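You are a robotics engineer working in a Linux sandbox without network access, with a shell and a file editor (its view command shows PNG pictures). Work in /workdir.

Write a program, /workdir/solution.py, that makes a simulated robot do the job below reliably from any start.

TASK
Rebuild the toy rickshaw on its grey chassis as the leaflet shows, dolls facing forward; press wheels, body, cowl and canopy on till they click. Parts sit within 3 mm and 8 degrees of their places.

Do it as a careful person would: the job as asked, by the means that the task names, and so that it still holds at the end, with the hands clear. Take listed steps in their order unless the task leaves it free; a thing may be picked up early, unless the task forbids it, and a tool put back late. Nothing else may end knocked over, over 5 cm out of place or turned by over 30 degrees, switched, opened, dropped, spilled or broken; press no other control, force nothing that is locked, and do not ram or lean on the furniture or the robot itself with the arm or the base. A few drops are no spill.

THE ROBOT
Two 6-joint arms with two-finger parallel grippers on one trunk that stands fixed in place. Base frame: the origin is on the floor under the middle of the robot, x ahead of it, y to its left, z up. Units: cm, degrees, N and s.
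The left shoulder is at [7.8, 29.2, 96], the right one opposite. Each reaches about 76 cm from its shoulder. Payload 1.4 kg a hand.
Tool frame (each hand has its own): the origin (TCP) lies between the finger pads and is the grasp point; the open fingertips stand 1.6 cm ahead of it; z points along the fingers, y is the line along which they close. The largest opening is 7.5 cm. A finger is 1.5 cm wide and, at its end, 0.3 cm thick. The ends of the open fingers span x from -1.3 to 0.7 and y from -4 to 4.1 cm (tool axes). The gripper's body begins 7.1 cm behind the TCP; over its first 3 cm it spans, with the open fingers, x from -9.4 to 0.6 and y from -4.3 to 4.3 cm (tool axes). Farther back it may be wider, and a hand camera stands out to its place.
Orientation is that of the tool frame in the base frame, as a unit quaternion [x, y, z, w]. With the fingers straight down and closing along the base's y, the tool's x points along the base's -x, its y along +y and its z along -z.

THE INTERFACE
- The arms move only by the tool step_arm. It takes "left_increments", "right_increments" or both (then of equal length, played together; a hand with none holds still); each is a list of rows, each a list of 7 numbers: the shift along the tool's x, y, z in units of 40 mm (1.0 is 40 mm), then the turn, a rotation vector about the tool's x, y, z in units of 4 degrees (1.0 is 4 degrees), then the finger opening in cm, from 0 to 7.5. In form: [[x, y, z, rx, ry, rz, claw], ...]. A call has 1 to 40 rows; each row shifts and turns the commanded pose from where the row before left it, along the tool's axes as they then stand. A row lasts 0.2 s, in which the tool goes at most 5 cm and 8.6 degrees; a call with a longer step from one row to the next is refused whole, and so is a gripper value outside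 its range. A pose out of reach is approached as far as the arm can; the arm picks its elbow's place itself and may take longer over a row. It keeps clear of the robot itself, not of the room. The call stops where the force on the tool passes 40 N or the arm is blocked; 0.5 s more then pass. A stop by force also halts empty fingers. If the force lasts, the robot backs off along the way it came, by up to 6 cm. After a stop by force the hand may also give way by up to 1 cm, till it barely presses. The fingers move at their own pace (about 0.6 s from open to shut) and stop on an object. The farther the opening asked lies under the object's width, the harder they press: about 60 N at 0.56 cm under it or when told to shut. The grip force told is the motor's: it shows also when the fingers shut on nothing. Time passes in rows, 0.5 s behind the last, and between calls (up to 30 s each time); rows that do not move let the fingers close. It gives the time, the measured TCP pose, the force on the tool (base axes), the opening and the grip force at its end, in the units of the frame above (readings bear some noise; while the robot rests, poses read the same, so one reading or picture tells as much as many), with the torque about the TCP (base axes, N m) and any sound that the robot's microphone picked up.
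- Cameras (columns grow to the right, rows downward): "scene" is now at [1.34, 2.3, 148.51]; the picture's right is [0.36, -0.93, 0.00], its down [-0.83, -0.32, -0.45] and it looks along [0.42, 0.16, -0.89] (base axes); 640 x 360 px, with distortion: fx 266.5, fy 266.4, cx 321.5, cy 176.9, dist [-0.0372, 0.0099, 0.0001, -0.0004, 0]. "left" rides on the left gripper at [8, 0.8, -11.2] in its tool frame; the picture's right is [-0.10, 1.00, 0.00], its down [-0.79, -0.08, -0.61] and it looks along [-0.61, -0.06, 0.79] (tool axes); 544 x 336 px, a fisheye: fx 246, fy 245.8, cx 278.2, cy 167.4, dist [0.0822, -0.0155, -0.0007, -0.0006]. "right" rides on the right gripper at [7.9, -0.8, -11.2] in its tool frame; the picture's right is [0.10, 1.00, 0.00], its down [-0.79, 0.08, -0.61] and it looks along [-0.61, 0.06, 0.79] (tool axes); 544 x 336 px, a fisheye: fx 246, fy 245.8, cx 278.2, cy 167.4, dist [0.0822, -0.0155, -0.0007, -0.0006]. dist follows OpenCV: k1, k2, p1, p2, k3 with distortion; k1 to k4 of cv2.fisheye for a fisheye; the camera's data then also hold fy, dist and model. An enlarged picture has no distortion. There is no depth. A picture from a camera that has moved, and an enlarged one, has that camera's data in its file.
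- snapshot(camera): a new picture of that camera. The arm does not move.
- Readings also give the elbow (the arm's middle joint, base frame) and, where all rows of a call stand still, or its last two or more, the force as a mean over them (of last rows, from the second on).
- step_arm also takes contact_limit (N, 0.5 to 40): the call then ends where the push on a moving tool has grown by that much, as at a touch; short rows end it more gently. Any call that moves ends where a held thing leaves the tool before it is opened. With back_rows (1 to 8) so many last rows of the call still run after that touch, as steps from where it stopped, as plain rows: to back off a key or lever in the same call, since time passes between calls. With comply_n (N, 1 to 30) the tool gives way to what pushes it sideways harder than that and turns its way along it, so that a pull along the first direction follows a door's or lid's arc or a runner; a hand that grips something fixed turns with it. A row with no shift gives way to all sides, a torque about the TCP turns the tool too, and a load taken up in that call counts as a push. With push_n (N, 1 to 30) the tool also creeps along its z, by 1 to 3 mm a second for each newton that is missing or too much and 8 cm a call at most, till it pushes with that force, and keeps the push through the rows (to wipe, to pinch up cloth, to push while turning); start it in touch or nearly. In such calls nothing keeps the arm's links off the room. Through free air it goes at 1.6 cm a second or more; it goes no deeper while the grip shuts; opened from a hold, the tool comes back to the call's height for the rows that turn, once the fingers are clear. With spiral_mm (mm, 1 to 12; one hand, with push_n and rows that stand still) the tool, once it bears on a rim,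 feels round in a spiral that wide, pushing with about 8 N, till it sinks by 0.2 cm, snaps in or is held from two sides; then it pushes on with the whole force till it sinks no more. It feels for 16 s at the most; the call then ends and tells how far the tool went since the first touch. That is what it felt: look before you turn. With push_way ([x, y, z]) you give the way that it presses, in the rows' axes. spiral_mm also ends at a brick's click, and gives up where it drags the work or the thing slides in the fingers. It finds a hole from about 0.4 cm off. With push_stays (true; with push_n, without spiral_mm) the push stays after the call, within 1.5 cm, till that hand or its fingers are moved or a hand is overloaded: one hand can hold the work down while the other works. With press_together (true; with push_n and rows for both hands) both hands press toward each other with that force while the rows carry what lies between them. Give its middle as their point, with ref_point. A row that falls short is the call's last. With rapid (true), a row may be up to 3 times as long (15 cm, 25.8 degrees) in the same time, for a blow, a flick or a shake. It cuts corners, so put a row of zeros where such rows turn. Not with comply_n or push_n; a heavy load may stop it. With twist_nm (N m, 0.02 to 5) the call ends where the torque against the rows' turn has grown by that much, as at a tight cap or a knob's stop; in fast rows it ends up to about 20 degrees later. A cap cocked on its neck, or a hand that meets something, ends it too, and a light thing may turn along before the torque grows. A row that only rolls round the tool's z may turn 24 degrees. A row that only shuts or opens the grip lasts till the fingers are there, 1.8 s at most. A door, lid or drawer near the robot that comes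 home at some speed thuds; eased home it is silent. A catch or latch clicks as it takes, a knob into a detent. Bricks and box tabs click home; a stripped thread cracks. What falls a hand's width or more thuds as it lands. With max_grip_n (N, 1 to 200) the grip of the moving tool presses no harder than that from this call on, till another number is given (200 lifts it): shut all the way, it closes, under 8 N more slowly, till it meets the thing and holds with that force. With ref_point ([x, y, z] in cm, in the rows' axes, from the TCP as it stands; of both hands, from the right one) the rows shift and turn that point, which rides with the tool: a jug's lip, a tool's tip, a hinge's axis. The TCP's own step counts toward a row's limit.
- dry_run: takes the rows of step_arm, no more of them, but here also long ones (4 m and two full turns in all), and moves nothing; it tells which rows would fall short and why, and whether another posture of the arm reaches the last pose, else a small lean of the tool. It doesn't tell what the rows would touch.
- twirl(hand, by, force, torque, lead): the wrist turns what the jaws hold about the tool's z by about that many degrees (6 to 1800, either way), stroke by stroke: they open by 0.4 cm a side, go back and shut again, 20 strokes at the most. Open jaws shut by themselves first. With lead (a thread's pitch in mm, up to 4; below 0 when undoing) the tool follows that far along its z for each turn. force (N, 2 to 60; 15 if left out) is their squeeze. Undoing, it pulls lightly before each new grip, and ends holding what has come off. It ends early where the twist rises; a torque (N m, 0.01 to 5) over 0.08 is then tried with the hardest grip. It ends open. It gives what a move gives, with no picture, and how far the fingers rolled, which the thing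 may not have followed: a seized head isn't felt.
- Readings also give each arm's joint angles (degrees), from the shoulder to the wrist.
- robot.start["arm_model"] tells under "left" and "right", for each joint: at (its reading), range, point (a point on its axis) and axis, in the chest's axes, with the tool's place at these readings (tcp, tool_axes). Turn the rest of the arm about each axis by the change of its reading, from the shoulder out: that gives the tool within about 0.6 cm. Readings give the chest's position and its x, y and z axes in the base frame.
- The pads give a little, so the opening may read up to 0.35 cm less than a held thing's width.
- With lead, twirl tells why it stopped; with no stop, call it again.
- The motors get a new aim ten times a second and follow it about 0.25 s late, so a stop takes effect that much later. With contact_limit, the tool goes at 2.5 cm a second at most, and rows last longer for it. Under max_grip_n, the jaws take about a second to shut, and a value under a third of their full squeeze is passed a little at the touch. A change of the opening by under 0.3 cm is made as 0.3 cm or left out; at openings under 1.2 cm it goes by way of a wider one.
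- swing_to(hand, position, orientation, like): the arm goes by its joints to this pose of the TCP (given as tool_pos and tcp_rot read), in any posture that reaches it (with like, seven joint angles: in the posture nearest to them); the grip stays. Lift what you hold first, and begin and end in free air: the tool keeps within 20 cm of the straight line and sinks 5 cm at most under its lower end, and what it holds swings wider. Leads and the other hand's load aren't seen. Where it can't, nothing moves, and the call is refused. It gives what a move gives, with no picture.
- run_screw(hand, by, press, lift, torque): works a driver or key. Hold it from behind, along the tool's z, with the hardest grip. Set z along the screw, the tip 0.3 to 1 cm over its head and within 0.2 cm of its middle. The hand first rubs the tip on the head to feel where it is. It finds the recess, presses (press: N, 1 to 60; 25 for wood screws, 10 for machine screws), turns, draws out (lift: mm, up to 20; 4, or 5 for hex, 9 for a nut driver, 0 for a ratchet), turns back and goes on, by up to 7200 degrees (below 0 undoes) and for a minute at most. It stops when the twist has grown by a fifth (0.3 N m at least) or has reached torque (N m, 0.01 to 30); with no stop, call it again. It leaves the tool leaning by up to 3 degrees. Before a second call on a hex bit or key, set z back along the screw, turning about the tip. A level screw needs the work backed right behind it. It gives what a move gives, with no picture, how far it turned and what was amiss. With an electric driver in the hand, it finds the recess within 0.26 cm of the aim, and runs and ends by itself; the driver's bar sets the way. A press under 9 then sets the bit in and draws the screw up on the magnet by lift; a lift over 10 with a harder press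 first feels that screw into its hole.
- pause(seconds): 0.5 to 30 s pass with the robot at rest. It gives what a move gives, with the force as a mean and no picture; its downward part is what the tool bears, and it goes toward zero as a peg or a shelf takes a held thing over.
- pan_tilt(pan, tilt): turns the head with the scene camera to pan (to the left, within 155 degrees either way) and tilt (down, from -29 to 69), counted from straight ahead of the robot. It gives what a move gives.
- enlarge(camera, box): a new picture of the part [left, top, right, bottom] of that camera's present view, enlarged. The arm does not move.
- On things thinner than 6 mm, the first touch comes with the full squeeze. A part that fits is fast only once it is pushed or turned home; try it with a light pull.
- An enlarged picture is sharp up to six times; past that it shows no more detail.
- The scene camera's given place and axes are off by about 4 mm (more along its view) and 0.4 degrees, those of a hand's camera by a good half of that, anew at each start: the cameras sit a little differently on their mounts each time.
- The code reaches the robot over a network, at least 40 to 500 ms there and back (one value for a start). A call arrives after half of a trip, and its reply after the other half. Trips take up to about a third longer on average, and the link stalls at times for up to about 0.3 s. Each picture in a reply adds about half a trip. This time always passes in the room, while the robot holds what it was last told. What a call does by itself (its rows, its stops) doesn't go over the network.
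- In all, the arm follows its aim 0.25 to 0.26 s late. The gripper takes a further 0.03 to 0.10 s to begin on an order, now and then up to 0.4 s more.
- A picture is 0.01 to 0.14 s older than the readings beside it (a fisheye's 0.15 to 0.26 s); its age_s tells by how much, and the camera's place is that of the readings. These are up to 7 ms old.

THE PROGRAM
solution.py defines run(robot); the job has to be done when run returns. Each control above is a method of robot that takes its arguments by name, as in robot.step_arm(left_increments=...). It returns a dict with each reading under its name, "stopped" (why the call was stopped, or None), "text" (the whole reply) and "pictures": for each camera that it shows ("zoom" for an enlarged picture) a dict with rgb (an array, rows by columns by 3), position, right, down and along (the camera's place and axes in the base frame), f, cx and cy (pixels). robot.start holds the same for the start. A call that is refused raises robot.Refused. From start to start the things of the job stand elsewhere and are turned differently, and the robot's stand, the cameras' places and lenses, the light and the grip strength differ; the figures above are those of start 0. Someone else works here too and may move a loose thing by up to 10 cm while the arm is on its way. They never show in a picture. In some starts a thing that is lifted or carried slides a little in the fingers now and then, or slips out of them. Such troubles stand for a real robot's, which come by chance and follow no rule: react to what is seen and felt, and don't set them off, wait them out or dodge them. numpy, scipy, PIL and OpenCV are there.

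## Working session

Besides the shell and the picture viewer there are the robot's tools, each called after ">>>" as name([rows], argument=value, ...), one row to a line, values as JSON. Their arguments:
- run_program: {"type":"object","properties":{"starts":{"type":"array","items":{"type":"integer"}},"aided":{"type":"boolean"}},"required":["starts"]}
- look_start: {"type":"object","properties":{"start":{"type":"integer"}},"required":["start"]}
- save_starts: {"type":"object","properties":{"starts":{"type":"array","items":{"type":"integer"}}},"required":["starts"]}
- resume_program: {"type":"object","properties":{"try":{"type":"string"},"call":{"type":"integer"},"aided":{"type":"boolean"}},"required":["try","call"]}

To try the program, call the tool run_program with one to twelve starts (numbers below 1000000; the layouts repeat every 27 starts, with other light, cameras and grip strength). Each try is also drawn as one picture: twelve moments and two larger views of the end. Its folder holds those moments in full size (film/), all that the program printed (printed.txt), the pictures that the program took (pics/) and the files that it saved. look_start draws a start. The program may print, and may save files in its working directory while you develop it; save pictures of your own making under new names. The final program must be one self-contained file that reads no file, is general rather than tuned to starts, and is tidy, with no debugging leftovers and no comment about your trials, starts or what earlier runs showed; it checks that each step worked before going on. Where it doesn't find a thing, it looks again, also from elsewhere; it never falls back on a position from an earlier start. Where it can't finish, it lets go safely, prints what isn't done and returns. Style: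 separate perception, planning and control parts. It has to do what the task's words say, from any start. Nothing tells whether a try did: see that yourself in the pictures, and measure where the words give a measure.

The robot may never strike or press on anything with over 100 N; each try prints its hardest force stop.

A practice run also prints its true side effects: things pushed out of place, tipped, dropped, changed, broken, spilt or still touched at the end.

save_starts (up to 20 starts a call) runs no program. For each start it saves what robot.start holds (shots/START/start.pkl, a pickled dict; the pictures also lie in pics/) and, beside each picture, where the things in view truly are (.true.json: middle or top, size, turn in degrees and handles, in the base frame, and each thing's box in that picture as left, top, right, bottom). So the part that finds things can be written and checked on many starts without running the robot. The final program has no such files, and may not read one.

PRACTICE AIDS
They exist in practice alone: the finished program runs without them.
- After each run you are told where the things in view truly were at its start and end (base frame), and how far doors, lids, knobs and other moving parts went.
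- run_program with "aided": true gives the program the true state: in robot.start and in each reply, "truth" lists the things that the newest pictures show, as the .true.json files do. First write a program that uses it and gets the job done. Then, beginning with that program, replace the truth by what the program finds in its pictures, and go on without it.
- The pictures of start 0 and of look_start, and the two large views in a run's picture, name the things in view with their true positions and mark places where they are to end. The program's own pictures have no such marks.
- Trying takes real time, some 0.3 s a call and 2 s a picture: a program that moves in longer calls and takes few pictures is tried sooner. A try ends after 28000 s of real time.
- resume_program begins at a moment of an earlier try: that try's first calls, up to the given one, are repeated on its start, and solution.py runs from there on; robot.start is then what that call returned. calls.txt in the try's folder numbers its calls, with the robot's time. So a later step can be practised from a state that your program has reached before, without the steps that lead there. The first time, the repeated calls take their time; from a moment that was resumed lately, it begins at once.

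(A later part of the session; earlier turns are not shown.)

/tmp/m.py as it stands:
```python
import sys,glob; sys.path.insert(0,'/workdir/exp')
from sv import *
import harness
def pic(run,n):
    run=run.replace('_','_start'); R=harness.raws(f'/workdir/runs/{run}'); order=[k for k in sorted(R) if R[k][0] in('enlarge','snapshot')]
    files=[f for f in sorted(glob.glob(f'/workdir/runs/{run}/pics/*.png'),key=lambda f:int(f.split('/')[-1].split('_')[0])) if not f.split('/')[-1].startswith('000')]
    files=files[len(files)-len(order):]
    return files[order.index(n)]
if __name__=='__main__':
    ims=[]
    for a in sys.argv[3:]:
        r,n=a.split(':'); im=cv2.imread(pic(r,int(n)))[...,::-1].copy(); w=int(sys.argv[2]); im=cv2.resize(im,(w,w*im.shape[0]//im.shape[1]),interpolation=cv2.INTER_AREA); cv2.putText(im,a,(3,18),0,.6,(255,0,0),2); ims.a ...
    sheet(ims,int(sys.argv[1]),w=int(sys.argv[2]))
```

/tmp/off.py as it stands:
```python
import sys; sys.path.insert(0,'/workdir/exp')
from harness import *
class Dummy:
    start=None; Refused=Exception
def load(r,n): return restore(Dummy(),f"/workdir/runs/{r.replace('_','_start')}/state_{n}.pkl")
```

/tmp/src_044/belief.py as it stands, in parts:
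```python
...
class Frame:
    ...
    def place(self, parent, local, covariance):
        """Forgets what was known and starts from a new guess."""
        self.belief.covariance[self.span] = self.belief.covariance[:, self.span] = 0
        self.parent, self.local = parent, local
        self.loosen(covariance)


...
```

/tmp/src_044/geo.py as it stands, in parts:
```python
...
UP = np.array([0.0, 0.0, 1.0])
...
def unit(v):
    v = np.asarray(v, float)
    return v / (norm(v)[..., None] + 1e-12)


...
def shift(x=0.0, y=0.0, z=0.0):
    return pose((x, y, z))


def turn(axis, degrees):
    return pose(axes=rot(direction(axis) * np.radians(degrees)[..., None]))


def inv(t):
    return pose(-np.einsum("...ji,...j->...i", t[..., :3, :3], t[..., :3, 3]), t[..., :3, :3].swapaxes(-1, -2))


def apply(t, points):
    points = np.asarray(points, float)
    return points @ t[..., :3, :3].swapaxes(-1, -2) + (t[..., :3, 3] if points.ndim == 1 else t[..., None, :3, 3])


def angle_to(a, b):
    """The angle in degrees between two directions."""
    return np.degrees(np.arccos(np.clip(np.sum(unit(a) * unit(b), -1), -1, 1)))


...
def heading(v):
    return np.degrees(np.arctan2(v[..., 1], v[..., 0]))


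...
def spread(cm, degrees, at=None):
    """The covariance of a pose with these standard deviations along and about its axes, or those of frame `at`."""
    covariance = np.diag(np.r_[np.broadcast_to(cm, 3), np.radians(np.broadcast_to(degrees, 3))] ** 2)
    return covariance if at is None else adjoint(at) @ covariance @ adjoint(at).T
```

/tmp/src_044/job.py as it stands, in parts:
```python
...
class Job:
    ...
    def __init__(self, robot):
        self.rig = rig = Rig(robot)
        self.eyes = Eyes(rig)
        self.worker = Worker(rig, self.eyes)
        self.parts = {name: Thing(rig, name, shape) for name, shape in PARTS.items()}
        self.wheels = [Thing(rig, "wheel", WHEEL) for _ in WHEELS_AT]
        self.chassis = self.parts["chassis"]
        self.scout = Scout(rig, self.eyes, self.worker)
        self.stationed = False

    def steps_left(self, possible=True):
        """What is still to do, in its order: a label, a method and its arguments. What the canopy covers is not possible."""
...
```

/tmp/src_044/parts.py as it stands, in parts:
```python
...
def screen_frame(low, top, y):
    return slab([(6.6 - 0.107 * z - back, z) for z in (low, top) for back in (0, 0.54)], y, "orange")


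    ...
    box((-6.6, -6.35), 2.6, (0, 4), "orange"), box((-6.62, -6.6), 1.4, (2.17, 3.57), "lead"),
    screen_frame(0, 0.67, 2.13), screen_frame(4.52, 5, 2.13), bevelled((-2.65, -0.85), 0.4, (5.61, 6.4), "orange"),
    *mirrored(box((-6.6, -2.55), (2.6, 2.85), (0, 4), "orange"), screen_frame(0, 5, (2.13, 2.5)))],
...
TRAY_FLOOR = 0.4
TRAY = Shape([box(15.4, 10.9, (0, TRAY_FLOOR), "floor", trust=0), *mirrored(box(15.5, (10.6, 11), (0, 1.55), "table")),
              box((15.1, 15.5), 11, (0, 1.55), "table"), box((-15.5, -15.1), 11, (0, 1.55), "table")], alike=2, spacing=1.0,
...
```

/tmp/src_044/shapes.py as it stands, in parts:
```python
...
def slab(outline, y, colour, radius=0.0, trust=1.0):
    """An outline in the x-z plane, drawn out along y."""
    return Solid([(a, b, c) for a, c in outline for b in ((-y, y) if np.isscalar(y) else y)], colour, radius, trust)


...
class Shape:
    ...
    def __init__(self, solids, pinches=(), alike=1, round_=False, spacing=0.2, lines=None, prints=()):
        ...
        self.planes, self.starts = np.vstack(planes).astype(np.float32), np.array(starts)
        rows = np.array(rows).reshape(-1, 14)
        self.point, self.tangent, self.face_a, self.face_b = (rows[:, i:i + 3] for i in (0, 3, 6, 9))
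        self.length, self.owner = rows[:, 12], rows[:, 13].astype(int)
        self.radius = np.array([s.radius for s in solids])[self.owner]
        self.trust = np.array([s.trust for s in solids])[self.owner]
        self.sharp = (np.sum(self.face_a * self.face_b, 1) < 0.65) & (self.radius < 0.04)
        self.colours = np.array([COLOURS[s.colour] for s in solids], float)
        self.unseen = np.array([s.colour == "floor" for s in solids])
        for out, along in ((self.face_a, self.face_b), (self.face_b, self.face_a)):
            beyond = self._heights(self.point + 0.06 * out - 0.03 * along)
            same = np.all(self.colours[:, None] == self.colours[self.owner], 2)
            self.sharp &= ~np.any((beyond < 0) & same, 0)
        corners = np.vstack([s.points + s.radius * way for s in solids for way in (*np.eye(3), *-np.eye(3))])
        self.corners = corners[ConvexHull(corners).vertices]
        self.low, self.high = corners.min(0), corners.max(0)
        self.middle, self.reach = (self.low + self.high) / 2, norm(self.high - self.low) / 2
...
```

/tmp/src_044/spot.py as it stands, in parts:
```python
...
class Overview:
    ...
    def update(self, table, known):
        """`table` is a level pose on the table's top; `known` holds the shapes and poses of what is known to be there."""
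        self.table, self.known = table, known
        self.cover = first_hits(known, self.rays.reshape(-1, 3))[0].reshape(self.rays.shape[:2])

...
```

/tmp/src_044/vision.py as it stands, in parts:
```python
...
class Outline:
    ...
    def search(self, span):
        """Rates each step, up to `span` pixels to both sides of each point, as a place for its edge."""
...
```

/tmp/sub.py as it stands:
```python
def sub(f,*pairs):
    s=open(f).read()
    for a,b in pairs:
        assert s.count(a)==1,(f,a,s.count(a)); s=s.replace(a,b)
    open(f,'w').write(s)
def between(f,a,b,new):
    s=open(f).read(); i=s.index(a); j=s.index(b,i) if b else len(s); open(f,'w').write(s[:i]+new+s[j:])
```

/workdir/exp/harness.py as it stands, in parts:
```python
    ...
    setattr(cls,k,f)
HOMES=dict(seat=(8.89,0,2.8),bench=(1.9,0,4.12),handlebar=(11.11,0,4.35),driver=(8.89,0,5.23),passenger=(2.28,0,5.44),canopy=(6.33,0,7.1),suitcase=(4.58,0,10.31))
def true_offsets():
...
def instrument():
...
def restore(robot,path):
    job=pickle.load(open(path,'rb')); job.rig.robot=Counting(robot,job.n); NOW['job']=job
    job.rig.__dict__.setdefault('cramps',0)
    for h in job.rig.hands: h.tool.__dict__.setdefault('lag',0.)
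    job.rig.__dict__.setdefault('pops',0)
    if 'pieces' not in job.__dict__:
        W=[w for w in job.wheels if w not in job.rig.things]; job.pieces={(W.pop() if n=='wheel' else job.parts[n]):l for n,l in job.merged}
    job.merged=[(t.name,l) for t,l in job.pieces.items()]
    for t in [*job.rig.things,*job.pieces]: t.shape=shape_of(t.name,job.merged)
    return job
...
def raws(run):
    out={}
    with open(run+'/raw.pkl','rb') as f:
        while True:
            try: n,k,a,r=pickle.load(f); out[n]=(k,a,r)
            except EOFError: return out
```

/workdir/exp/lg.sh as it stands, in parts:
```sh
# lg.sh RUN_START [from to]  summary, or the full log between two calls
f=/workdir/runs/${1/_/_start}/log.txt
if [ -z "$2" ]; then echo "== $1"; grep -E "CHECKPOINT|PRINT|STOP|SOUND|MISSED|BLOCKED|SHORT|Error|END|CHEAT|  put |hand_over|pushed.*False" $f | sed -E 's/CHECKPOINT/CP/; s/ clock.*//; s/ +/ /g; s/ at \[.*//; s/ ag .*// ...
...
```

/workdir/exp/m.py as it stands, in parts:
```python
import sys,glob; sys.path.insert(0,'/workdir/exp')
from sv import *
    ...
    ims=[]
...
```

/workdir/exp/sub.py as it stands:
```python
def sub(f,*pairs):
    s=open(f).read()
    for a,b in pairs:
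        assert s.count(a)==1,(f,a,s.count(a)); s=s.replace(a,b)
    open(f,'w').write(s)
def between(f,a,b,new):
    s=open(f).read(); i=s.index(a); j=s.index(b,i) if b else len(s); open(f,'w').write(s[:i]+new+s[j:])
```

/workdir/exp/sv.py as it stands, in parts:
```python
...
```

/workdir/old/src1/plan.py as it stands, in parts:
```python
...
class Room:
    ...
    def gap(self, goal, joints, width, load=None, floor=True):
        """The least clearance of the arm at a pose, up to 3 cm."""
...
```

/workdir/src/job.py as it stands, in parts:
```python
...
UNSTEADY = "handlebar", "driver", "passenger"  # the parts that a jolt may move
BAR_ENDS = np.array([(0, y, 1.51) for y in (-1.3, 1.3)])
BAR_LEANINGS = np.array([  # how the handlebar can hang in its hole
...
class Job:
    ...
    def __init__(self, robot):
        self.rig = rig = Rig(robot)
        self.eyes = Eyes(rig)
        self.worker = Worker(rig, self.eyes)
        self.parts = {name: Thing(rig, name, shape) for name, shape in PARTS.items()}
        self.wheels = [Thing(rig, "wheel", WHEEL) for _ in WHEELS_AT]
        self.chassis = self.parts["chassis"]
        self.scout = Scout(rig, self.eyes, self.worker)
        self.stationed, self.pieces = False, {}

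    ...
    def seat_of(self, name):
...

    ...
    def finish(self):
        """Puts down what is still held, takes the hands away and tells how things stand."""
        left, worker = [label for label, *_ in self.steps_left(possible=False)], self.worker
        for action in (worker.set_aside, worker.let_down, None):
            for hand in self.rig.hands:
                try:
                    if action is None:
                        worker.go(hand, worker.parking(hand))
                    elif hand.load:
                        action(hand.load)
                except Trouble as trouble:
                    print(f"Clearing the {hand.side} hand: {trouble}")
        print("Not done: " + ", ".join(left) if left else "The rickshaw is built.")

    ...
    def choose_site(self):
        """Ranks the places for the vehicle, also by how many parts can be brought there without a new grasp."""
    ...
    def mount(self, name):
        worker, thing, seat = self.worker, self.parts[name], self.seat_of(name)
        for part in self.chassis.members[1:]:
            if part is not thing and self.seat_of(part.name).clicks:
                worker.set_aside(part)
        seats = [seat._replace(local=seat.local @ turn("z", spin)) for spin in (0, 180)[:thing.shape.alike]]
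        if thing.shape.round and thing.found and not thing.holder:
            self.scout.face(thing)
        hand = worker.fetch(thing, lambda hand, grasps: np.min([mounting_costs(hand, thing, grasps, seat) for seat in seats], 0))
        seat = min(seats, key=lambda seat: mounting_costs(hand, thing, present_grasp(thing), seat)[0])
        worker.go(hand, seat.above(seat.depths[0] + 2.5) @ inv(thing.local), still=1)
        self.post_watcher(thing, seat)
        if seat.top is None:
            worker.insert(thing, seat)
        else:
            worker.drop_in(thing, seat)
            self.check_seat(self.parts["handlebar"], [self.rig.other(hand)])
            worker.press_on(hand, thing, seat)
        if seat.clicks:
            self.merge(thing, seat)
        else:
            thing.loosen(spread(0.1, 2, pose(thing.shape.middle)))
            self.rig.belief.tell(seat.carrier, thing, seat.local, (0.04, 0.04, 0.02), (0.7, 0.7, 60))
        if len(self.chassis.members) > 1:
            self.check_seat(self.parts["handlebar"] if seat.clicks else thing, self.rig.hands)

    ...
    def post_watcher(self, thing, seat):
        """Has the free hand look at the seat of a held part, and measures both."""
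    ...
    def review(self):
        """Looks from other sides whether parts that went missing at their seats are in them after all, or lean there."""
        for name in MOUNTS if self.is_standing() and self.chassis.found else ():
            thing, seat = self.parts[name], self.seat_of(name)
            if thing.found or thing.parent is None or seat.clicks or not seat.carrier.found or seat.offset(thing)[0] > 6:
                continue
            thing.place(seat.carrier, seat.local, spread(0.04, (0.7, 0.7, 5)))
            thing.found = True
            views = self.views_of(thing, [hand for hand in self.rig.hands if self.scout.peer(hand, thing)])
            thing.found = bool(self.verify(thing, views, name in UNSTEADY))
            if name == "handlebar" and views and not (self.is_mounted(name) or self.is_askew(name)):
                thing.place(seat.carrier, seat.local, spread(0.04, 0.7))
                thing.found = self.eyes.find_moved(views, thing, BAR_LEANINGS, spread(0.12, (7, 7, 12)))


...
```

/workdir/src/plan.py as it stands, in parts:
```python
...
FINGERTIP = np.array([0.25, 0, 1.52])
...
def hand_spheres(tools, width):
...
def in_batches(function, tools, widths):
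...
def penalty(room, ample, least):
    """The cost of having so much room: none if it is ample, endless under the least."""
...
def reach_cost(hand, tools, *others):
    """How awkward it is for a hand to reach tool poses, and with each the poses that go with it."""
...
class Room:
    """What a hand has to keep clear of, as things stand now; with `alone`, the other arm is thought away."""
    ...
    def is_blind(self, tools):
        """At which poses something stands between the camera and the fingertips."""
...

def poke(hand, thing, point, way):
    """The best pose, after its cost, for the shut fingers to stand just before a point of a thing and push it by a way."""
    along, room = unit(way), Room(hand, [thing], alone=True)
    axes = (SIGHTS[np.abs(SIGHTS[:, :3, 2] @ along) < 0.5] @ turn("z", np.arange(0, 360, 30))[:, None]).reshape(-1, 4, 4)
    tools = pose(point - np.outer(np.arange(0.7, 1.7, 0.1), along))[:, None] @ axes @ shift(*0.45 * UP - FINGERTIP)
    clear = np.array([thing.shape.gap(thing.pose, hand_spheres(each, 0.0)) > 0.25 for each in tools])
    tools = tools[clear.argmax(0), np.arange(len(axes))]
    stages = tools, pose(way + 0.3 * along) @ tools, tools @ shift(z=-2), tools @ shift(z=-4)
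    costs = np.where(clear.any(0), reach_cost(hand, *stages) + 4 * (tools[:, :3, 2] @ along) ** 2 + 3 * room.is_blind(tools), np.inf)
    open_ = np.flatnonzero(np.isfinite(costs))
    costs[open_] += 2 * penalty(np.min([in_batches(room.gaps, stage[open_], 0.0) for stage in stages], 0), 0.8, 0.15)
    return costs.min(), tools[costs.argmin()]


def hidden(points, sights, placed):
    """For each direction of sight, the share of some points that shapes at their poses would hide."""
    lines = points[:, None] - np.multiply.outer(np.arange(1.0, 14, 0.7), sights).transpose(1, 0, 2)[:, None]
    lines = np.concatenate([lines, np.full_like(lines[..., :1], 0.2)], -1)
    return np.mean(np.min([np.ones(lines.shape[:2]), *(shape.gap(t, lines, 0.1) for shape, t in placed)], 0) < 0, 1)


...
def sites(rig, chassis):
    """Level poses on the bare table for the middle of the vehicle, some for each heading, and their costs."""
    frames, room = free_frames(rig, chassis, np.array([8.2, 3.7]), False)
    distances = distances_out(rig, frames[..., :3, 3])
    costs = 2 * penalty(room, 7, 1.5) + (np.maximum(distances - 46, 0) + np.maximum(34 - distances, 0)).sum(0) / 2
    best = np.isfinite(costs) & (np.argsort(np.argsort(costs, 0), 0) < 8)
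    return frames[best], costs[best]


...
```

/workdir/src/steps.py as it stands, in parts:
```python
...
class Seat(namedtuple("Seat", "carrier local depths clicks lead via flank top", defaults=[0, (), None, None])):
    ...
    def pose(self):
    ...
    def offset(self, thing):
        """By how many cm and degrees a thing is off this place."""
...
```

```bash
mkdir -p /tmp/dry_start29 /tmp/dry_start27; cat > /tmp/rv.py <<'E'
exec(open('/tmp/off.py').read())
import harness
r,n=sys.argv[1],int(sys.argv[2]); run=f"/workdir/runs/{r.replace('_','_start')}"
NOW.update(upto=10**6,raws=raws(run)); NOW['from']=run
instrument(); harness.say=lambda *a:print(*a) if re.search('MOVED|verify|SEATS',str(a[0])) else None
job=load(r,n); t=time.time(); job.parts['handlebar'].found=False
job.review(); hb=job.parts['handlebar']; P=inv(job.chassis.pose)@hb.pose
print('time',time.time()-t,hb.found,'centre off',apply(P,HANDLEBAR.middle)-(11.11,0,4.35),'tilt',angle_to(P[:3,2],UP),'yaw',heading(P[:3,0]))
E
cd /tmp/dry_start29; python /tmp/rv.py 044_29 831; python /tmp/rv.py 044_29 934;  python /tmp/rv.py 044_29 1003; python /tmp/rv.py 044_27 763; cd /workdir; grep -E "SEATS" runs/044_start29/log.txt | sed -n '7,12p' | cut -c1-220; grep SEATS runs/044_start27/log.txt | tail -3 | cut -c1-220
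```

```text
    verify 836 handlebar MISSED 0.26/8 0.12/8 0.59/8 0.55/8
    MOVED 836 handlebar False [11.11 -0.    4.35  0.    0.   -0.  ] 
time 15.943846702575684 False centre off [-0. -0. -0.] tilt 0.00011459347208369784 yaw -1.0908917897389104e-11
time 0.0004782676696777344 False centre off [-11.91   0.1   -4.01] tilt 0.33107616775848875 yaw 179.8303543245283
time 0.0005996227264404297 False centre off [-11.77   0.09  -3.97] tilt 0.5232817126663853 yaw -179.66190634214013
    verify 768 handlebar MISSED 0.28/9 0.22/10 0.35/8 0.65/10
    MOVED 768 handlebar True [ 10.52   0.12   4.72  -3.85 -28.75  -1.32] 
time 16.12686514854431 True centre off [-0.59  0.12  0.37] tilt 29.004911230270014 yaw -0.3575756253018964
  SEATS 836 sea 0.02/0 ben 0.09/1 han LOST 0.00/0 dri 0.10/4 pas 0.08/4 can 0.23/0 TRUE sea [-0.3 -0.  -0. ] y0 ben y0 han [ 0.1 -0.2  0.2] y-12 t18 dri y2 pas y0 can [-0.1 -0.1  0.1] y-1
  SEATS 1216 sea 0.01/0 ben 0.09/1 han 0.05/14 dri 0.10/2 pas 0.06/2 TRUE sea [-0.3 -0.  -0. ] y0 ben y0 han y-15 dri y2 pas y1
  SEATS 1254 sea 0.01/0 ben 0.09/1 han 0.04/0 dri 0.09/3 pas 0.05/2 TRUE sea [-0.3 -0.  -0. ] y0 ben y0 han y0 dri y2 pas y1
  SEATS 1292 sea 0.00/0 ben 0.09/1 han 0.04/1 dri 0.10/3 pas 0.07/5 can 0.30/1 TRUE sea [-0.3 -0.  -0. ] y0 ben y0 han y0 dri y2 pas y1 can [-0.3  0.   0.1] y0
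  SEATS 1308 sea 0.00/0 ben 0.09/1 han 0.04/14 dri 0.05/3 pas 0.07/5 TRUE sea y-3 ben y0 han y14 dri y2 pas y-1 can y-1
  SEATS 1342 sea 0.01/0 ben 0.09/1 han 0.04/14 dri 0.08/3 pas 0.07/3 sui 0.05/1 TRUE sea y-3 ben y0 han y14 dri y2 pas y-1 can y-1 sui y0
  SEATS 763 sea 0.08/0 ben 0.02/0 han LOST 0.07/0 dri 0.05/2 pas 0.01/1 TRUE sea [-0.3 -0.1 -0. ] y-1 ben y-1 han [-0.6  0.   0.4] y-3 t31 dri y-1 pas y0 can y-1
  SEATS 768 sea 0.08/0 ben 0.02/0 han LOST 0.00/0 dri 0.04/1 pas 0.01/1 TRUE sea [-0.3 -0.1 -0. ] y-1 ben y-1 han [-0.6  0.   0.4] y-3 t31 dri y-1 pas y0 can y-1
  SEATS 880 sea 0.08/0 ben 0.02/0 han LOST 0.00/0 dri 0.04/2 pas 0.06/3 sui 0.03/1 TRUE sea [-0.3 -0.1 -0. ] y-1 ben y-1 han [-0.7  0.1  0.4] y-4 t33 dri y-1 pas y0 can y-1 sui y-1
```

```bash
cd /workdir; W=150 bash exp/lg.sh 044_29 831 934 | grep -E "LOOK|FOUND|proof.*(OK|UNSURE)|PRINT|handlebar" | grep -v "proof.* no " | head -20; python exp/m.py 2 500 044_29:835 044_29:836
```

```text
 verify 831 handlebar None 0.00/0 0.00/0
PRINT 831 Trying to mount the canopy: the handlebar does not sit right
CHECKPOINT mount_the_handlebar call 831 clock 1137.0 cpu 220
 verify 836 handlebar MISSED 0.26/8 0.12/8 0.59/8 0.55/8
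PRINT 836 Looking at the vehicle: the handlebar does not sit right
 LOOK 839 left [40. 12. 75.03] cpu 223
 lost handlebar level 74.04
 LOOK 844 left [47. 47. 75.04] cpu 229
 proof 845 handlebar UNSURE 54/70 50/40 46/95 ext 3.9 [44. 29. 76.]
 FOUND 846 handlebar [44.39 28.86 75.59] z [0.01 0. 1.]
 LOOK 848 left [44.4 28.79 75.41] cpu 233
 lost handlebar level 74.04
 LOOK 857 right [46. -17. 75.04] cpu 247
 proof 860 block UNSURE 57/59 55/64 54/68 53/68 52/56 51/59 ext 4.5 [41. -10. 75.]
 proof 864 block UNSURE 57/61 55/63 54/67 53/66 52/59 51/58 ext 4.5 [41. -10. 75.]
 FOUND 864 block [40.69 -10.18 75.13] z [0.99 0.02 -0.12]
 lost handlebar level 74.05
 LOOK 866 left [42. 24. 75.05] cpu 254
 lost handlebar level 74.03
 LOOK 871 left [36. 60. 75.03] cpu 262
```

View /tmp/a.png

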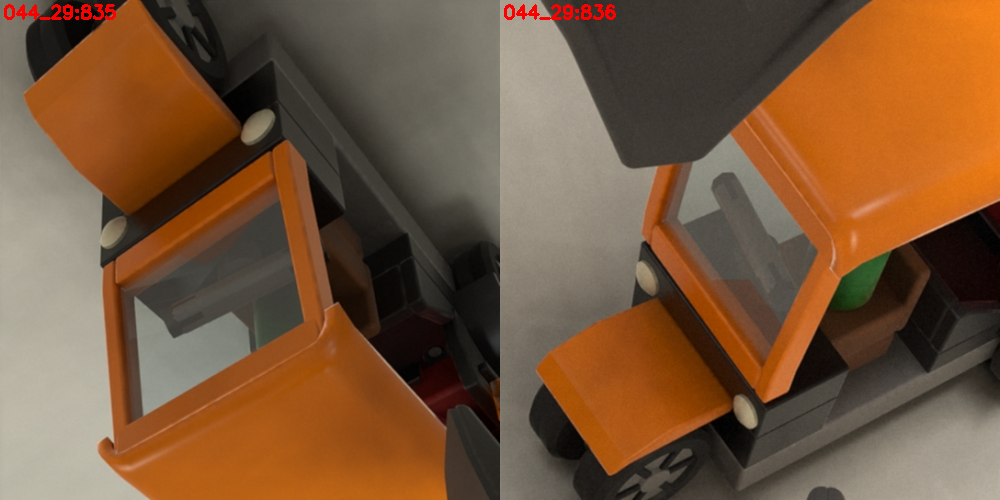

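```bash
cd /workdir; sed -n 1,58p src/shapes.py | grep -v '^$' | cut -c1-170
```

```text
import functools
import numpy as np
from scipy.spatial import ConvexHull
from geo import *
COLOURS = dict(
    table=(195, 190, 180), floor=(195, 190, 180), paper=(200, 195, 180), grey=(120, 118, 118), black=(32, 32, 32), finger=(38, 38, 38), hole=(10, 10, 10),
    steel=(120, 120, 120), lead=(75, 73, 73), red=(150, 35, 32), brown=(88, 48, 28), orange=(205, 110, 25),
    blue=(42, 65, 135), strap=(175, 170, 165), green=(40, 80, 40), pink=(140, 65, 80), skin=(140, 90, 55),
    hair=(38, 32, 28), yellow=(170, 130, 15), lamp=(150, 145, 125), wood=(140, 105, 60), hub=(105, 105, 105))
class Solid:
    """A convex piece of one colour: the hull of some points, swollen by a rounding radius."""
    def __init__(self, points, colour, radius=0.0, trust=1.0):
        self.points, self.colour, self.radius, self.trust = np.asarray(points, float), colour, radius, trust
    def moved(self, t):
        return Solid(apply(t, self.points), self.colour, self.radius, self.trust)
def box(x, y, z, colour, radius=0.0, trust=1.0):
    spans = [(-s, s) if np.isscalar(s) else sorted(s) for s in (x, y, z)]
    x, y, z = [(low + radius, high - radius) for low, high in spans]
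    return Solid([(a, b, c) for a in x for b in y for c in z], colour, radius, trust)
def slab(outline, y, colour, radius=0.0, trust=1.0):
    """An outline in the x-z plane, drawn out along y."""
    return Solid([(a, b, c) for a, c in outline for b in ((-y, y) if np.isscalar(y) else y)], colour, radius, trust)
def lathe(profile, colour, at=(0, 0, 0), axis="z", sides=20, trust=1.0):
    """A profile of (radius, height) pairs, turned about an axis."""
    angles = np.arange(sides) * 2 * np.pi / sides
    swell = 1 + (1 - np.cos(np.pi / sides)) * 0.6
    points = np.array([(r * swell * np.cos(a), r * swell * np.sin(a), h) for r, h in profile for a in angles])
    order = dict(x=[2, 0, 1], y=[1, 2, 0], z=[0, 1, 2])[axis]
    return Solid(points[:, order] + at, colour, trust=trust)
def mirrored(*solids):
    return [*solids, *(s.moved(np.diag([1.0, -1, 1, 1])) for s in solids)]
def drawn(sign, *strokes):
    """Bright (1) or dark (-1) lines between pairs of ends, as points along them and their directions."""
    parts = [np.linspace(a, b, int(norm(np.subtract(b, a)) / 1.5)) for a, b in strokes]
    return sign, np.float32(np.vstack(parts)), np.float32(np.vstack([unit(np.gradient(part, axis=0)) for part in parts]))
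class Shape:
    """Solids made ready for sight tests (face planes) and for fitting (points along the edges).
    `alike` tells in how many ways it can be turned about z with no change to be seen (0: in any way);
    `pinches` are (middle, axis, width, cost) of the places where two fingers can hold it;
    a pale thing is known by its thin `lines`, and by its `prints`: for some colours, the points that have it."""
```

```bash
cd /workdir; for r in runs/04[24]_start*; do echo -n "${r: -2}: "; awk '/CANOPY/{c=1} c&&/verify.*handlebar/{$1="";$3="";printf "%s |",$0}' $r/log.txt | cut -c1-230; echo; done
```

```text
10:  904  True 0.99/5 0.00/0 0.99/5 0.00/0 | 906  None 0.00/0 0.00/0 | 920  True 1.00/4 0.00/0 1.00/4 0.00/0 | 953  None 0.00/1 0.00/0 |

11:  751  True 0.90/5 0.00/0 0.90/5 0.00/0 | 753  None 0.00/0 0.00/0 | 771  True 0.87/5 0.00/0 0.87/5 0.00/0 | 807  None 0.00/0 0.00/0 |

t5:  827  True 0.00/0 0.86/5 0.86/5 0.00/0 | 829  None 0.00/0 0.00/0 | 843  True 0.00/0 0.75/5 0.00/0 0.86/5 | 876  None 0.00/0 0.00/0 |

t7:  845  True 0.00/0 0.73/8 0.00/0 0.79/8 | 847  None 0.00/0 0.00/0 | 864  True 0.00/0 0.74/7 0.00/0 0.80/7 | 901  None 0.94/1 1.00/1 |

t8:  829  True 0.00/0 0.84/8 0.00/0 0.86/8 | 831  None 0.00/0 0.00/0 | 846  True 0.00/0 0.81/8 0.00/0 0.82/8 | 882  None 0.87/2 0.00/0 |

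t9:  857  True 0.94/4 0.00/0 0.94/4 0.00/0 | 859  None 0.00/0 0.00/0 | 876  None 0.97/4 0.00/0 | 909  None 0.00/0 0.00/0 |

27:  739  None 0.15/4 0.00/0 | 741  None 0.00/0 0.00/0 | 763  MISSED 0.20/8 0.00/0 0.44/4 0.00/0 | 768  MISSED 0.22/8 0.19/9 0.36/8 0.40/10 |

28:  802  True 0.00/0 0.89/7 0.89/7 0.00/0 | 804  None 0.00/0 0.00/0 | 820  True 0.00/0 0.89/7 0.89/7 0.00/0 | 865  None 1.00/1 0.00/0 |

29:  829  MISSED 0.00/0 0.17/5 0.00/0 0.41/5 | 831  None 0.00/0 0.00/0 | 836  MISSED 0.26/8 0.12/8 0.59/8 0.55/8 | 1216  True 0.96/11 0.83/9 0.96/11 0.84/10 | 1254  True 0.93/9 0.84/8 0.93/9 0.84/8 | 1292  True 0.85/5 0.85/5 | 1308  T

30: 
31:  750  None 0.00/0 0.96/4 | 752  None 0.00/0 0.00/0 | 767  True 0.00/0 0.88/5 0.88/5 0.00/0 | 799  None 0.00/0 0.00/0 |

33:  773  True 0.88/6 0.00/0 0.88/6 0.00/0 | 775  None 0.00/0 0.00/0 | 791  True 0.87/6 0.00/0 0.87/6 0.00/0 | 833  None 0.00/0 0.00/0 |
```

```bash
cd /workdir; python - <<'E'
exec(open('/tmp/sub.py').read())
sub('src/shapes.py',('table=(195, 190, 180), floor=(195, 190, 180), paper=(200, 195, 180), grey=(120, 118, 118), black=(32, 32, 32), finger=(38, 38, 38), hole=(10, 10, 10),',
 'table=(195, 190, 180), clear=(195, 190, 180), paper=(200, 195, 180), grey=(120, 118, 118), black=(32, 32, 32),\n    finger=(38, 38, 38), hole=(10, 10, 10),'),('s.colour == "floor"','s.colour == "clear"'))
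sub('src/parts.py',('(0, TRAY_FLOOR), "floor"','(0, TRAY_FLOOR), "clear"'),
('''    screen_frame(0, 0.67, 2.13), screen''','''    slab([(6.35 - 0.107 * z - back, z) for z in (0.67, 4.52) for back in (0, 0.05)], 2.13, "clear", trust=0),
    screen_frame(0, 0.67, 2.13), screen'''))
sub('src/job.py',('self.stationed, self.pieces = False, {}','''self.stationed = False
        self.pieces = {}  # the parts that have clicked on the chassis, with their poses on it
        self.seated = set()  # the parts that were last let go at their seats'''),
('''        self.post_watcher(thing, seat)
        if seat.top''','''        self.post_watcher(thing, seat)
        self.seated.add(thing)
        if seat.top'''),
('''        seat = min(seats, key=lambda seat: mounting''','''        self.seated.discard(thing)
        seat = min(seats, key=lambda seat: mounting'''),
('''            if thing.found or thing.parent is None or seat.clicks or not seat.carrier.found or seat.offset(thing)[0] > 6:''',
 '''            if thing.found or thing not in self.seated or seat.clicks or not seat.carrier.found:'''),
('# the parts that were last let go at their seats','# the parts that were last brought to their seats'))
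sub('exp/harness.py',("    job.merged=[(t.name,l) for t,l in job.pieces.items()]\n","    job.__dict__.setdefault('seated',{t for t in job.parts.values() if isinstance(t.parent,Thing)})\n    job.merged=[(t.name,l) for t,l in job.pieces.items()]\n"))
E
grep -n '"floor"' src/*.py; cat > /tmp/pk.py <<'E'
exec(open('/tmp/off.py').read())
import glob
for f in sorted(glob.glob('/workdir/runs/04[24]_start*/log.txt')):
    m=re.findall(r'CHECKPOINT mount_the_suitcase call (\d+)',open(f).read())
    if not m: continue
    r=f.split('/')[-2].replace('_start','_'); job=load(r,int(m[0])); hb=job.parts['handlebar']; seat=job.seat_of('handlebar'); hb.found=True; out=[]
    for spin in (12,-12):
        hb.place(job.chassis,seat.local@turn('z',spin),spread(.02,1)); t=time.time()
        ways = -np.radians(spin) * np.cross(UP, BAR_ENDS) @ hb.pose[:3, :3].T
        op=[(*poke(h,hb,e,w),h.side[0],i) for h in job.rig.hands for i,(e,w) in enumerate(zip(apply(hb.pose,BAR_ENDS),ways))]
        c,tool,h,i=min(op,key=lambda o:o[0]); T=inv(job.chassis.pose)@tool
        print(r,spin,np.array([o[0] for o in op]).round(1),h,'tip',apply(T,FINGERTIP),'z',T[:3,2],'x',T[:3,0],'%.1fs'%(time.time()-t))
E
python /tmp/pk.py
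```

```text
042_10 12 [ inf 12.1  inf  inf] l tip [9.63 0.67 5.09] z [ 0.14 -0.73 -0.67] x [-0.28 -0.67  0.69] 3.0s
042_10 -12 [inf inf inf inf] l tip [10.17 -0.72  5.23] z [ 0.47  0.8  -0.36] x [-0.15 -0.33 -0.93] 3.0s
042_11 12 [ inf  inf  inf 12.8] r tip [9.97 0.72 5.13] z [ 0.25 -0.77 -0.59] x [ 0.64 -0.33  0.7 ] 3.3s
042_11 -12 [6.1 inf inf inf] l tip [ 9.93 -0.71  5.12] z [ 0.16  0.79 -0.59] x [0.13 0.58 0.81] 3.0s
042_5 12 [inf inf inf inf] l tip [12.83 -0.55  5.31] z [ 0.19  0.96 -0.19] x [-0.04 -0.18 -0.98] 2.8s
042_5 -12 [inf inf 10. inf] r tip [ 9.93 -0.7   5.13] z [ 0.16  0.81 -0.57] x [0.59 0.39 0.71] 2.4s
042_7 12 [inf 9.5 inf inf] l tip [10.14  0.77  5.13] z [ 0.39 -0.71 -0.59] x [ 0.27 -0.52  0.81] 3.1s
042_7 -12 [10.8  inf  inf  inf] l tip [ 9.59 -0.67  5.13] z [-0.18  0.79 -0.59] x [0.36 0.61 0.71] 2.9s
042_8 12 [inf inf inf inf] l tip [12.27 -1.51  5.3 ] z [ 0.46 -0.86 -0.2 ] x [-0.09  0.18 -0.98] 2.5s
042_8 -12 [inf inf 8.9 inf] r tip [10.05 -0.75  5.13] z [ 0.43  0.69 -0.59] x [0.3  0.5  0.81] 2.3s
042_9 12 [inf inf inf 9.5] r tip [10.13  0.76  5.12] z [ 0.38 -0.71 -0.59] x [ 0.29 -0.52  0.81] 3.4s
042_9 -12 [ 7. inf inf inf] l tip [ 9.96 -0.72  5.12] z [ 0.23  0.77 -0.59] x [0.18 0.56 0.81] 3.4s
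044_27 12 [inf inf inf 9.8] r tip [10.13  0.77  5.12] z [ 0.39 -0.71 -0.59] x [ 0.29 -0.51  0.81] 2.9s
044_27 -12 [7.1 inf inf inf] l tip [ 9.96 -0.71  5.12] z [ 0.21  0.78 -0.59] x [0.17 0.57 0.81] 3.2s
044_28 12 [inf inf inf inf] l tip [12.73 -0.57  5.3 ] z [ 0.17  0.97 -0.2 ] x [-0.03 -0.19 -0.98] 3.0s
044_28 -12 [inf inf 9.7 inf] r tip [ 9.93 -0.7   5.13] z [ 0.14  0.8  -0.58] x [0.58 0.4  0.71] 3.2s
044_29 12 [inf inf inf inf] l tip [12.05 -0.69  5.3 ] z [-0.46  0.87 -0.2 ] x [ 0.09 -0.18 -0.98] 2.1s
044_29 -12 [inf inf inf inf] l tip [ 9.92 -1.5   5.29] z [-0.52 -0.83 -0.21] x [ 0.11  0.18 -0.98] 2.3s
044_31 12 [inf inf inf 9.5] r tip [9.94 0.71 5.13] z [ 0.18 -0.79 -0.58] x [ 0.6  -0.38  0.7 ] 3.0s
044_31 -12 [6.8 inf inf inf] l tip [10.07 -0.74  5.12] z [ 0.24  0.77 -0.6 ] x [0.18 0.57 0.8 ] 3.3s
044_33 12 [inf inf inf 7.7] r tip [9.91 0.7  5.13] z [ 0.12 -0.8  -0.59] x [ 0.09 -0.58  0.81] 3.2s
044_33 -12 [8.5 inf inf inf] l tip [10.2  -0.75  5.2 ] z [ 0.54  0.73 -0.41] x [0.25 0.33 0.91] 3.2s
```

```bash
cd /workdir; python - <<'E'
exec(open('/tmp/sub.py').read())
between('src/plan.py','def poke(','def hidden(','''def poke(hand, thing, point, way):
    """The best pose, after its cost, for the shut fingers to stand just before a point of a thing and push it by a way."""
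    along, room, random = unit(way), Room(hand, [thing], alone=True), np.random.default_rng(0)
    axes = turn("z", random.uniform(0, 360, 9000)) @ turn("y", random.uniform(100, 175, 9000)) @ turn("z", random.uniform(0, 360, 9000))
    axes = axes[np.abs(axes[:, :3, 2] @ along - 0.2) < 0.6]
    tools = pose(point + 0.3 * unit(np.cross(along, np.cross(axes[:, :3, 2], along))) - 0.5 * along) @ axes @ shift(*-FINGERTIP)
    costs = reach_cost(hand, tools, tools @ shift(z=-4)) + 2 * (axes[:, :3, 2] @ along) ** 2
    tools, costs = tools[np.isfinite(costs)], costs[np.isfinite(costs)]
    for _ in range(4):
        gaps = in_batches(lambda some, width: thing.shape.gap(thing.pose, hand_spheres(some, width)), tools, 0.0)
        tools = pose(np.outer(np.minimum(gaps - 0.2, 0), along)) @ tools
    costs[gaps < 0.15] = np.inf
    for stage in (tools, pose(way + 0.2 * along) @ tools, tools @ shift(z=-2), tools @ shift(z=-4)):
        open_ = np.flatnonzero(np.isfinite(costs))
        costs[open_] += penalty(in_batches(room.gaps, stage[open_], 0.0), 0.8, 0.12) + 0.75 * room.is_blind(tools[open_])
    return min(zip(costs, tools), key=lambda option: option[0], default=(np.inf, None))


''')
sub('src/job.py',('for y in (-1.3, 1.3)])','for y in (-1.45, 1.45)])'))
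E
sed -i 's/print(r,spin,/print(r,round(heading(job.chassis.pose[:3,0])),spin,/' /tmp/pk.py; python /tmp/pk.py
```

```text
042_10 -1 12 [ inf  3.9  inf 12.2] l tip [9.6  0.89 5.24] z [-0.12 -0.88 -0.46] x [-0.21 -0.44  0.88] 7.9s
042_10 -1 -12 [inf inf 8.8 inf] r tip [ 9.74 -0.97  5.19] z [-0.03  0.74 -0.67] x [-0.26  0.64  0.72] 8.1s
042_11 162 12 [inf 8.2 inf 5.3] r tip [9.96 0.98 5.22] z [ 0.25 -0.79 -0.56] x [ 0.76 -0.2   0.62] 8.6s
042_11 162 -12 [2.6 inf inf inf] l tip [ 9.91 -0.97  5.22] z [ 0.14  0.82 -0.56] x [0.79 0.25 0.56] 9.0s
042_5 -79 12 [inf inf inf inf] l tip [12.38 -1.06  5.13] z [ 0.04  0.5  -0.87] x [-0.31 -0.82 -0.49] 6.5s
042_5 -79 -12 [inf inf 1.7 inf] r tip [ 9.99 -0.99  5.22] z [ 0.16  0.8  -0.58] x [0.57 0.4  0.71] 5.9s
042_7 -58 12 [inf 5.9 inf inf] l tip [10.03  1.01  5.21] z [ 0.33 -0.74 -0.59] x [ 0.62 -0.31  0.73] 8.8s
042_7 -58 -12 [5.1 inf 8.  inf] l tip [ 9.68 -0.94  5.2 ] z [-0.11  0.79 -0.61] x [-0.18  0.59  0.79] 8.8s
042_8 62 12 [ inf  inf  inf 15.5] r tip [10.01  1.04  5.17] z [ 0.22 -0.65 -0.73] x [-0.   -0.75  0.66] 7.9s
042_8 62 -12 [inf inf 4.7 inf] r tip [10.15 -1.03  5.21] z [ 0.48  0.68 -0.56] x [-0.1   0.67  0.74] 7.1s
042_9 -178 12 [inf inf inf  3.] r tip [9.92 0.96 5.24] z [ 0.1  -0.86 -0.49] x [ 0.67 -0.31  0.67] 9.0s
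042_9 -178 -12 [1.4 inf inf inf] l tip [ 9.99 -0.99  5.22] z [ 0.19  0.81 -0.55] x [0.62 0.34 0.71] 8.3s
044_27 -179 12 [ inf 16.3  inf  2.1] r tip [9.92 0.96 5.24] z [ 0.11 -0.86 -0.49] x [ 0.68 -0.3   0.67] 7.9s
044_27 -179 -12 [1.4 inf inf inf] l tip [ 9.99 -0.99  5.22] z [ 0.18  0.81 -0.55] x [0.61 0.35 0.71] 7.8s
044_28 -80 12 [inf inf inf inf] l tip [12.37 -1.07  5.13] z [ 0.04  0.49 -0.87] x [-0.3  -0.83 -0.48] 7.0s
044_28 -80 -12 [6.7 inf 2.  inf] r tip [ 9.99 -1.    5.21] z [ 0.15  0.8  -0.59] x [0.57 0.42 0.71] 7.1s
044_29 -118 12 [inf inf inf inf] l tip [12.91 -1.06  5.09] z [-0.11  0.12 -0.99] x [ 0.8   0.61 -0.01] 5.4s
044_29 -118 -12 [inf inf inf inf] l tip [10.13 -1.28  5.09] z [ 0.67 -0.15 -0.73] x [0.74 0.27 0.62] 5.7s
044_31 -178 12 [ inf 12.1  inf  2. ] r tip [10.03  1.    5.22] z [ 0.34 -0.76 -0.55] x [ 0.62 -0.26  0.74] 7.2s
044_31 -178 -12 [2.1 inf inf inf] l tip [ 9.99 -0.99  5.22] z [ 0.21  0.8  -0.56] x [0.61 0.34 0.71] 8.0s
044_33 -159 12 [inf inf inf 1.3] r tip [10.04  1.    5.22] z [ 0.18 -0.81 -0.56] x [ 0.45 -0.44  0.78] 8.5s
044_33 -159 -12 [3.2 inf inf inf] l tip [10.15 -1.01  5.24] z [ 0.52  0.72 -0.46] x [0.41 0.26 0.87] 8.5s
```

```bash
cd /workdir; cat > /tmp/st.py <<'E'
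exec(open('/tmp/off.py').read())
import glob
for f in sorted(glob.glob('/workdir/runs/04[24]_start*/log.txt'))+sorted(glob.glob('/workdir/runs/037_start*/log.txt')):
    m=re.findall(r'CHECKPOINT stand_the\w* call (\d+)',open(f).read())
    if not m: continue
    r=f.split('/')[-2].replace('_start','_'); job=load(r,int(m[0]))
    places,costs=sites(job.rig,job.chassis); h=np.rint(heading(places[:,:3,0])).astype(int)%180
    p,c=job.choose_site()
    print(r,'chosen',p[0][:2,3],round(heading(p[0][:3,0])),'%.1f'%c[0],' '.join('%d:%.1f'%(a,costs[h==a].min()) if (h==a).any() else '%d:-'%a for a in range(0,180,20)))
E
python /tmp/st.py
```

```text
042_10 chosen [40.  1.] 0 4.8 0:1.3 20:2.0 40:2.8 60:2.8 80:2.3 100:2.2 120:3.1 140:3.3 160:2.3
042_11 chosen [36.  8.] 160 3.2 0:1.0 20:2.1 40:4.4 60:5.2 80:5.0 100:2.8 120:3.3 140:3.3 160:2.0
042_5 chosen [43. 18.] -80 14.6 0:7.3 20:7.6 40:9.5 60:8.9 80:8.3 100:7.4 120:8.4 140:9.0 160:8.3
042_7 chosen [40.  5.] 0 8.6 0:2.4 20:3.1 40:4.1 60:4.3 80:3.7 100:3.3 120:4.4 140:4.1 160:3.4
042_8 chosen [34.  4.] -100 11.1 0:5.1 20:5.8 40:6.7 60:6.9 80:6.1 100:6.1 120:7.8 140:7.1 160:6.1
042_9 chosen [39.  4.] -180 3.1 0:2.2 20:3.1 40:4.3 60:3.9 80:3.3 100:3.2 120:4.1 140:3.9 160:3.2
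044_27 chosen [35. 13.] -180 8.5 0:3.8 20:4.6 40:6.2 60:7.5 80:7.4 100:7.4 120:7.5 140:6.2 160:4.9
044_28 chosen [43.  3.] -80 10.2 0:4.9 20:5.7 40:7.1 60:4.7 80:3.7 100:3.0 120:4.2 140:5.7 160:5.7
044_29 chosen [40. 21.] -120 12.9 0:6.6 20:7.6 40:8.6 60:9.5 80:9.2 100:9.5 120:9.4 140:8.5 160:7.7
044_30 chosen [45.  9.] -80 11.1 0:8.1 20:9.0 40:9.3 60:7.9 80:6.9 100:6.7 120:7.8 140:9.3 160:9.1
044_31 chosen [35. 13.] 0 10.2 0:4.1 20:5.1 40:6.6 60:8.2 80:8.2 100:8.1 120:7.7 140:6.5 160:5.2
044_33 chosen [35.  7.] -160 9.8 0:1.5 20:2.2 40:3.0 60:3.2 80:3.3 100:3.1 120:3.2 140:3.3 160:2.5
037_0 chosen [35. 13.] -180 9.0 0:3.7 20:4.4 40:6.1 60:7.1 80:7.0 100:7.1 120:7.1 140:5.9 160:4.8
037_1 chosen [43.  4.] -80 10.4 0:5.0 20:5.7 40:7.3 60:5.2 80:4.1 100:2.9 120:4.2 140:5.8 160:5.8
037_2 chosen [41. 22.] -120 12.8 0:6.6 20:7.6 40:8.6 60:9.3 80:9.2 100:9.3 120:9.2 140:8.5 160:7.7
037_3 chosen [45.  9.] -80 10.9 0:7.8 20:8.8 40:9.0 60:7.5 80:6.7 100:6.6 120:7.7 140:9.1 160:8.8
037_4 chosen [35. 13.] 0 10.2 0:4.2 20:5.1 40:6.6 60:8.2 80:8.3 100:8.1 120:7.9 140:6.6 160:5.3
037_6 chosen [35.  7.] -160 9.8 0:1.3 20:2.2 40:3.0 60:3.3 80:3.2 100:3.1 120:3.2 140:3.1 160:2.3
```

```bash
cd /workdir; python - <<'E'
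exec(open('/tmp/sub.py').read())
sub('src/plan.py',('''    """Level poses on the bare table for the middle of the vehicle, some for each heading, and their costs."""''','''    """Level poses on the bare table for the middle of the vehicle, some for each heading, and their costs.
    It is best for each arm to have one of its sides."""'''),
('''    best = np.isfinite(costs) & (np.argsort(np.argsort(costs, 0), 0) < 8)
    return frames[best], costs[best]''','''    best = np.isfinite(costs) & (np.argsort(np.argsort(costs, 0), 0) < 8)
    return frames[best], costs[best] + 12 * frames[best][:, 1, 0] ** 2'''))
E
bash exp/fk.sh 2>&1 | sed 's/The rickshaw is built.//; s/mem [0-9]* //' | grep -v '^$' | cut -c1-260
```

```text
0 [34. 14.] 0 cpu 32 sim 458 calls 259 pics 121 tR:ch tL:wheel tL:wheel pR:ch tR:ch tL:wheel tL:wheel pR:ch tL:body tL:cowl tL:seat tL:bench tR:hb hL:hb tR:drv pR:drv tR:drv tL:pas tR:can tR:su 
1 [42.  1.] -180 cpu 37 sim 549 calls 319 pics 130 tR:ch tL:wheel tL:wheel pR:ch tR:ch tL:wheel tL:wheel pR:ch tL:body tR:cowl pR:cowl tL:cowl tR:seat tL:bench tR:hb pR:hb tR:hb pR:hb tR:hb tR:drv pR:drv tL:drv tL:pas pL:pas tL:pas tR:can tR:su 
2 [39. 16.] 0 cpu 26 sim 467 calls 267 pics 121 tL:ch pL:ch tR:ch tL:wheel tL:wheel pR:ch tR:ch tL:wheel tL:wheel pR:ch tL:ch pL:ch tL:body tL:cowl tL:seat tL:bench tR:hb tR:drv tL:pas tR:can tR:su 
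3 [47.  5.] 180 cpu 32 sim 495 calls 287 pics 124 tR:ch tL:wheel tL:wheel pR:ch tR:ch tL:wheel tL:wheel pR:ch tL:ch pL:ch tL:body tR:cowl pR:cowl tL:cowl tR:seat tL:bench tR:hb tR:drv pR:drv tL:drv tL:pas tR:can tR:su 
4 [36. 14.] 0 cpu 26 sim 475 calls 267 pics 121 tL:ch pL:ch tR:ch tL:wheel tL:wheel pR:ch tR:ch tL:wheel tL:wheel pR:ch tL:ch pL:ch tL:body tL:cowl tL:seat tL:bench tR:hb tR:drv tL:pas tR:can tL:su 
5 [43. 13.] -180 cpu 38 sim 551 calls 323 pics 130 tR:ch tL:wheel tL:wheel pR:ch tR:ch tL:wheel tL:wheel pR:ch tL:ch pL:ch tL:body tL:cowl pL:cowl tL:cowl tR:seat tL:bench tR:hb pR:hb tR:hb tR:drv pR:drv tL:drv tL:pas pL:pas tL:pas tR:can tL:su 
6 [34.  8.] 160 cpu 40 sim 474 calls 261 pics 121 tR:ch tL:wheel tL:wheel pR:ch tR:ch tL:wheel tL:wheel pR:ch tL:body tR:cowl tR:seat tL:bench tR:hb hL:hb tR:drv tL:pas tR:can tR:su pR:su tL:su 
7 [39.  3.] -180 cpu 26 sim 465 calls 265 pics 121 tR:ch tL:wheel tL:wheel pR:ch tR:ch tL:wheel tL:wheel pR:ch tL:body tR:cowl tR:seat tL:bench tR:hb tR:drv pR:drv tL:drv tL:pas tR:can pR:can tR:can tR:su 
8 [39. 12.] -160 cpu 26 sim 467 calls 267 pics 121 tL:ch pL:ch tR:ch tL:wheel tL:wheel pR:ch tR:ch tL:wheel tL:wheel pR:ch tL:ch pL:ch tL:body tL:cowl tR:seat tL:bench tR:hb tR:drv tL:pas tR:can tR:su 
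9 [37.  6.] 180 cpu 26 sim 442 calls 250 pics 118 tL:ch pL:ch tR:ch tL:wheel tL:wheel pR:ch tR:ch tL:wheel tL:wheel pR:ch tL:body tR:cowl tR:seat tL:bench tR:hb tR:drv tL:pas tR:can tR:su 
10 [37.  2.] -180 cpu 24 sim 442 calls 250 pics 118 tL:ch pL:ch tR:ch tL:wheel tL:wheel pR:ch tR:ch tL:wheel tL:wheel pR:ch tL:body tR:cowl tR:seat tL:bench tR:hb tR:drv tL:pas tR:can tR:su 
11 [33.  6.] -180 cpu 29 sim 465 calls 268 pics 121 tL:ch pL:ch tR:ch tL:wheel tL:wheel pR:ch tR:ch tL:wheel tL:wheel pR:ch tL:body tR:cowl tR:seat tL:bench tR:hb tR:drv pR:drv tR:drv tL:pas tR:can tR:su 
12 [38.  8.] 180 cpu 25 sim 453 calls 252 pics 118 tL:ch pL:ch tR:ch tL:wheel tL:wheel pR:ch tR:ch tL:wheel tL:wheel pR:ch tL:body tR:cowl tR:seat tL:bench tR:hb tR:drv tL:pas tR:can tR:su 
13 [38.  5.] 160 cpu 24 sim 423 calls 234 pics 115 tR:ch tL:wheel tL:wheel pR:ch tR:ch tL:wheel tL:wheel pR:ch tL:body tR:cowl tR:seat tL:bench tR:hb tR:drv tL:pas tR:can tR:su 
14 [40. -0.] 160 cpu 35 sim 473 calls 266 pics 121 tR:ch tL:wheel tL:wheel pR:ch tR:ch tL:wheel tL:wheel pR:ch tL:body tR:cowl tR:seat tL:bench tR:can pR:can tR:hb pR:hb tR:hb tR:drv tL:pas tR:can tR:su 
15 [42. 10.] -180 cpu 36 sim 588 calls 337 pics 133 tL:ch pL:ch tR:ch tL:wheel tL:wheel pR:ch tR:ch tL:wheel tL:wheel pR:ch tL:ch pL:ch tL:body tL:cowl pL:cowl tL:cowl tR:seat tL:bench tR:hb tR:drv pR:drv tL:drv tL:pas pL:pas tL:pas tR:can pR:can tL:can tR:su 
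16 [34.  7.] -180 cpu 33 sim 461 calls 263 pics 121 tR:ch tL:wheel tL:wheel pR:ch tR:ch tL:wheel tL:wheel pR:ch tL:body tR:cowl tR:seat tL:bench tR:hb hL:hb tR:drv pR:drv tL:drv tL:pas tR:can tR:su 
```

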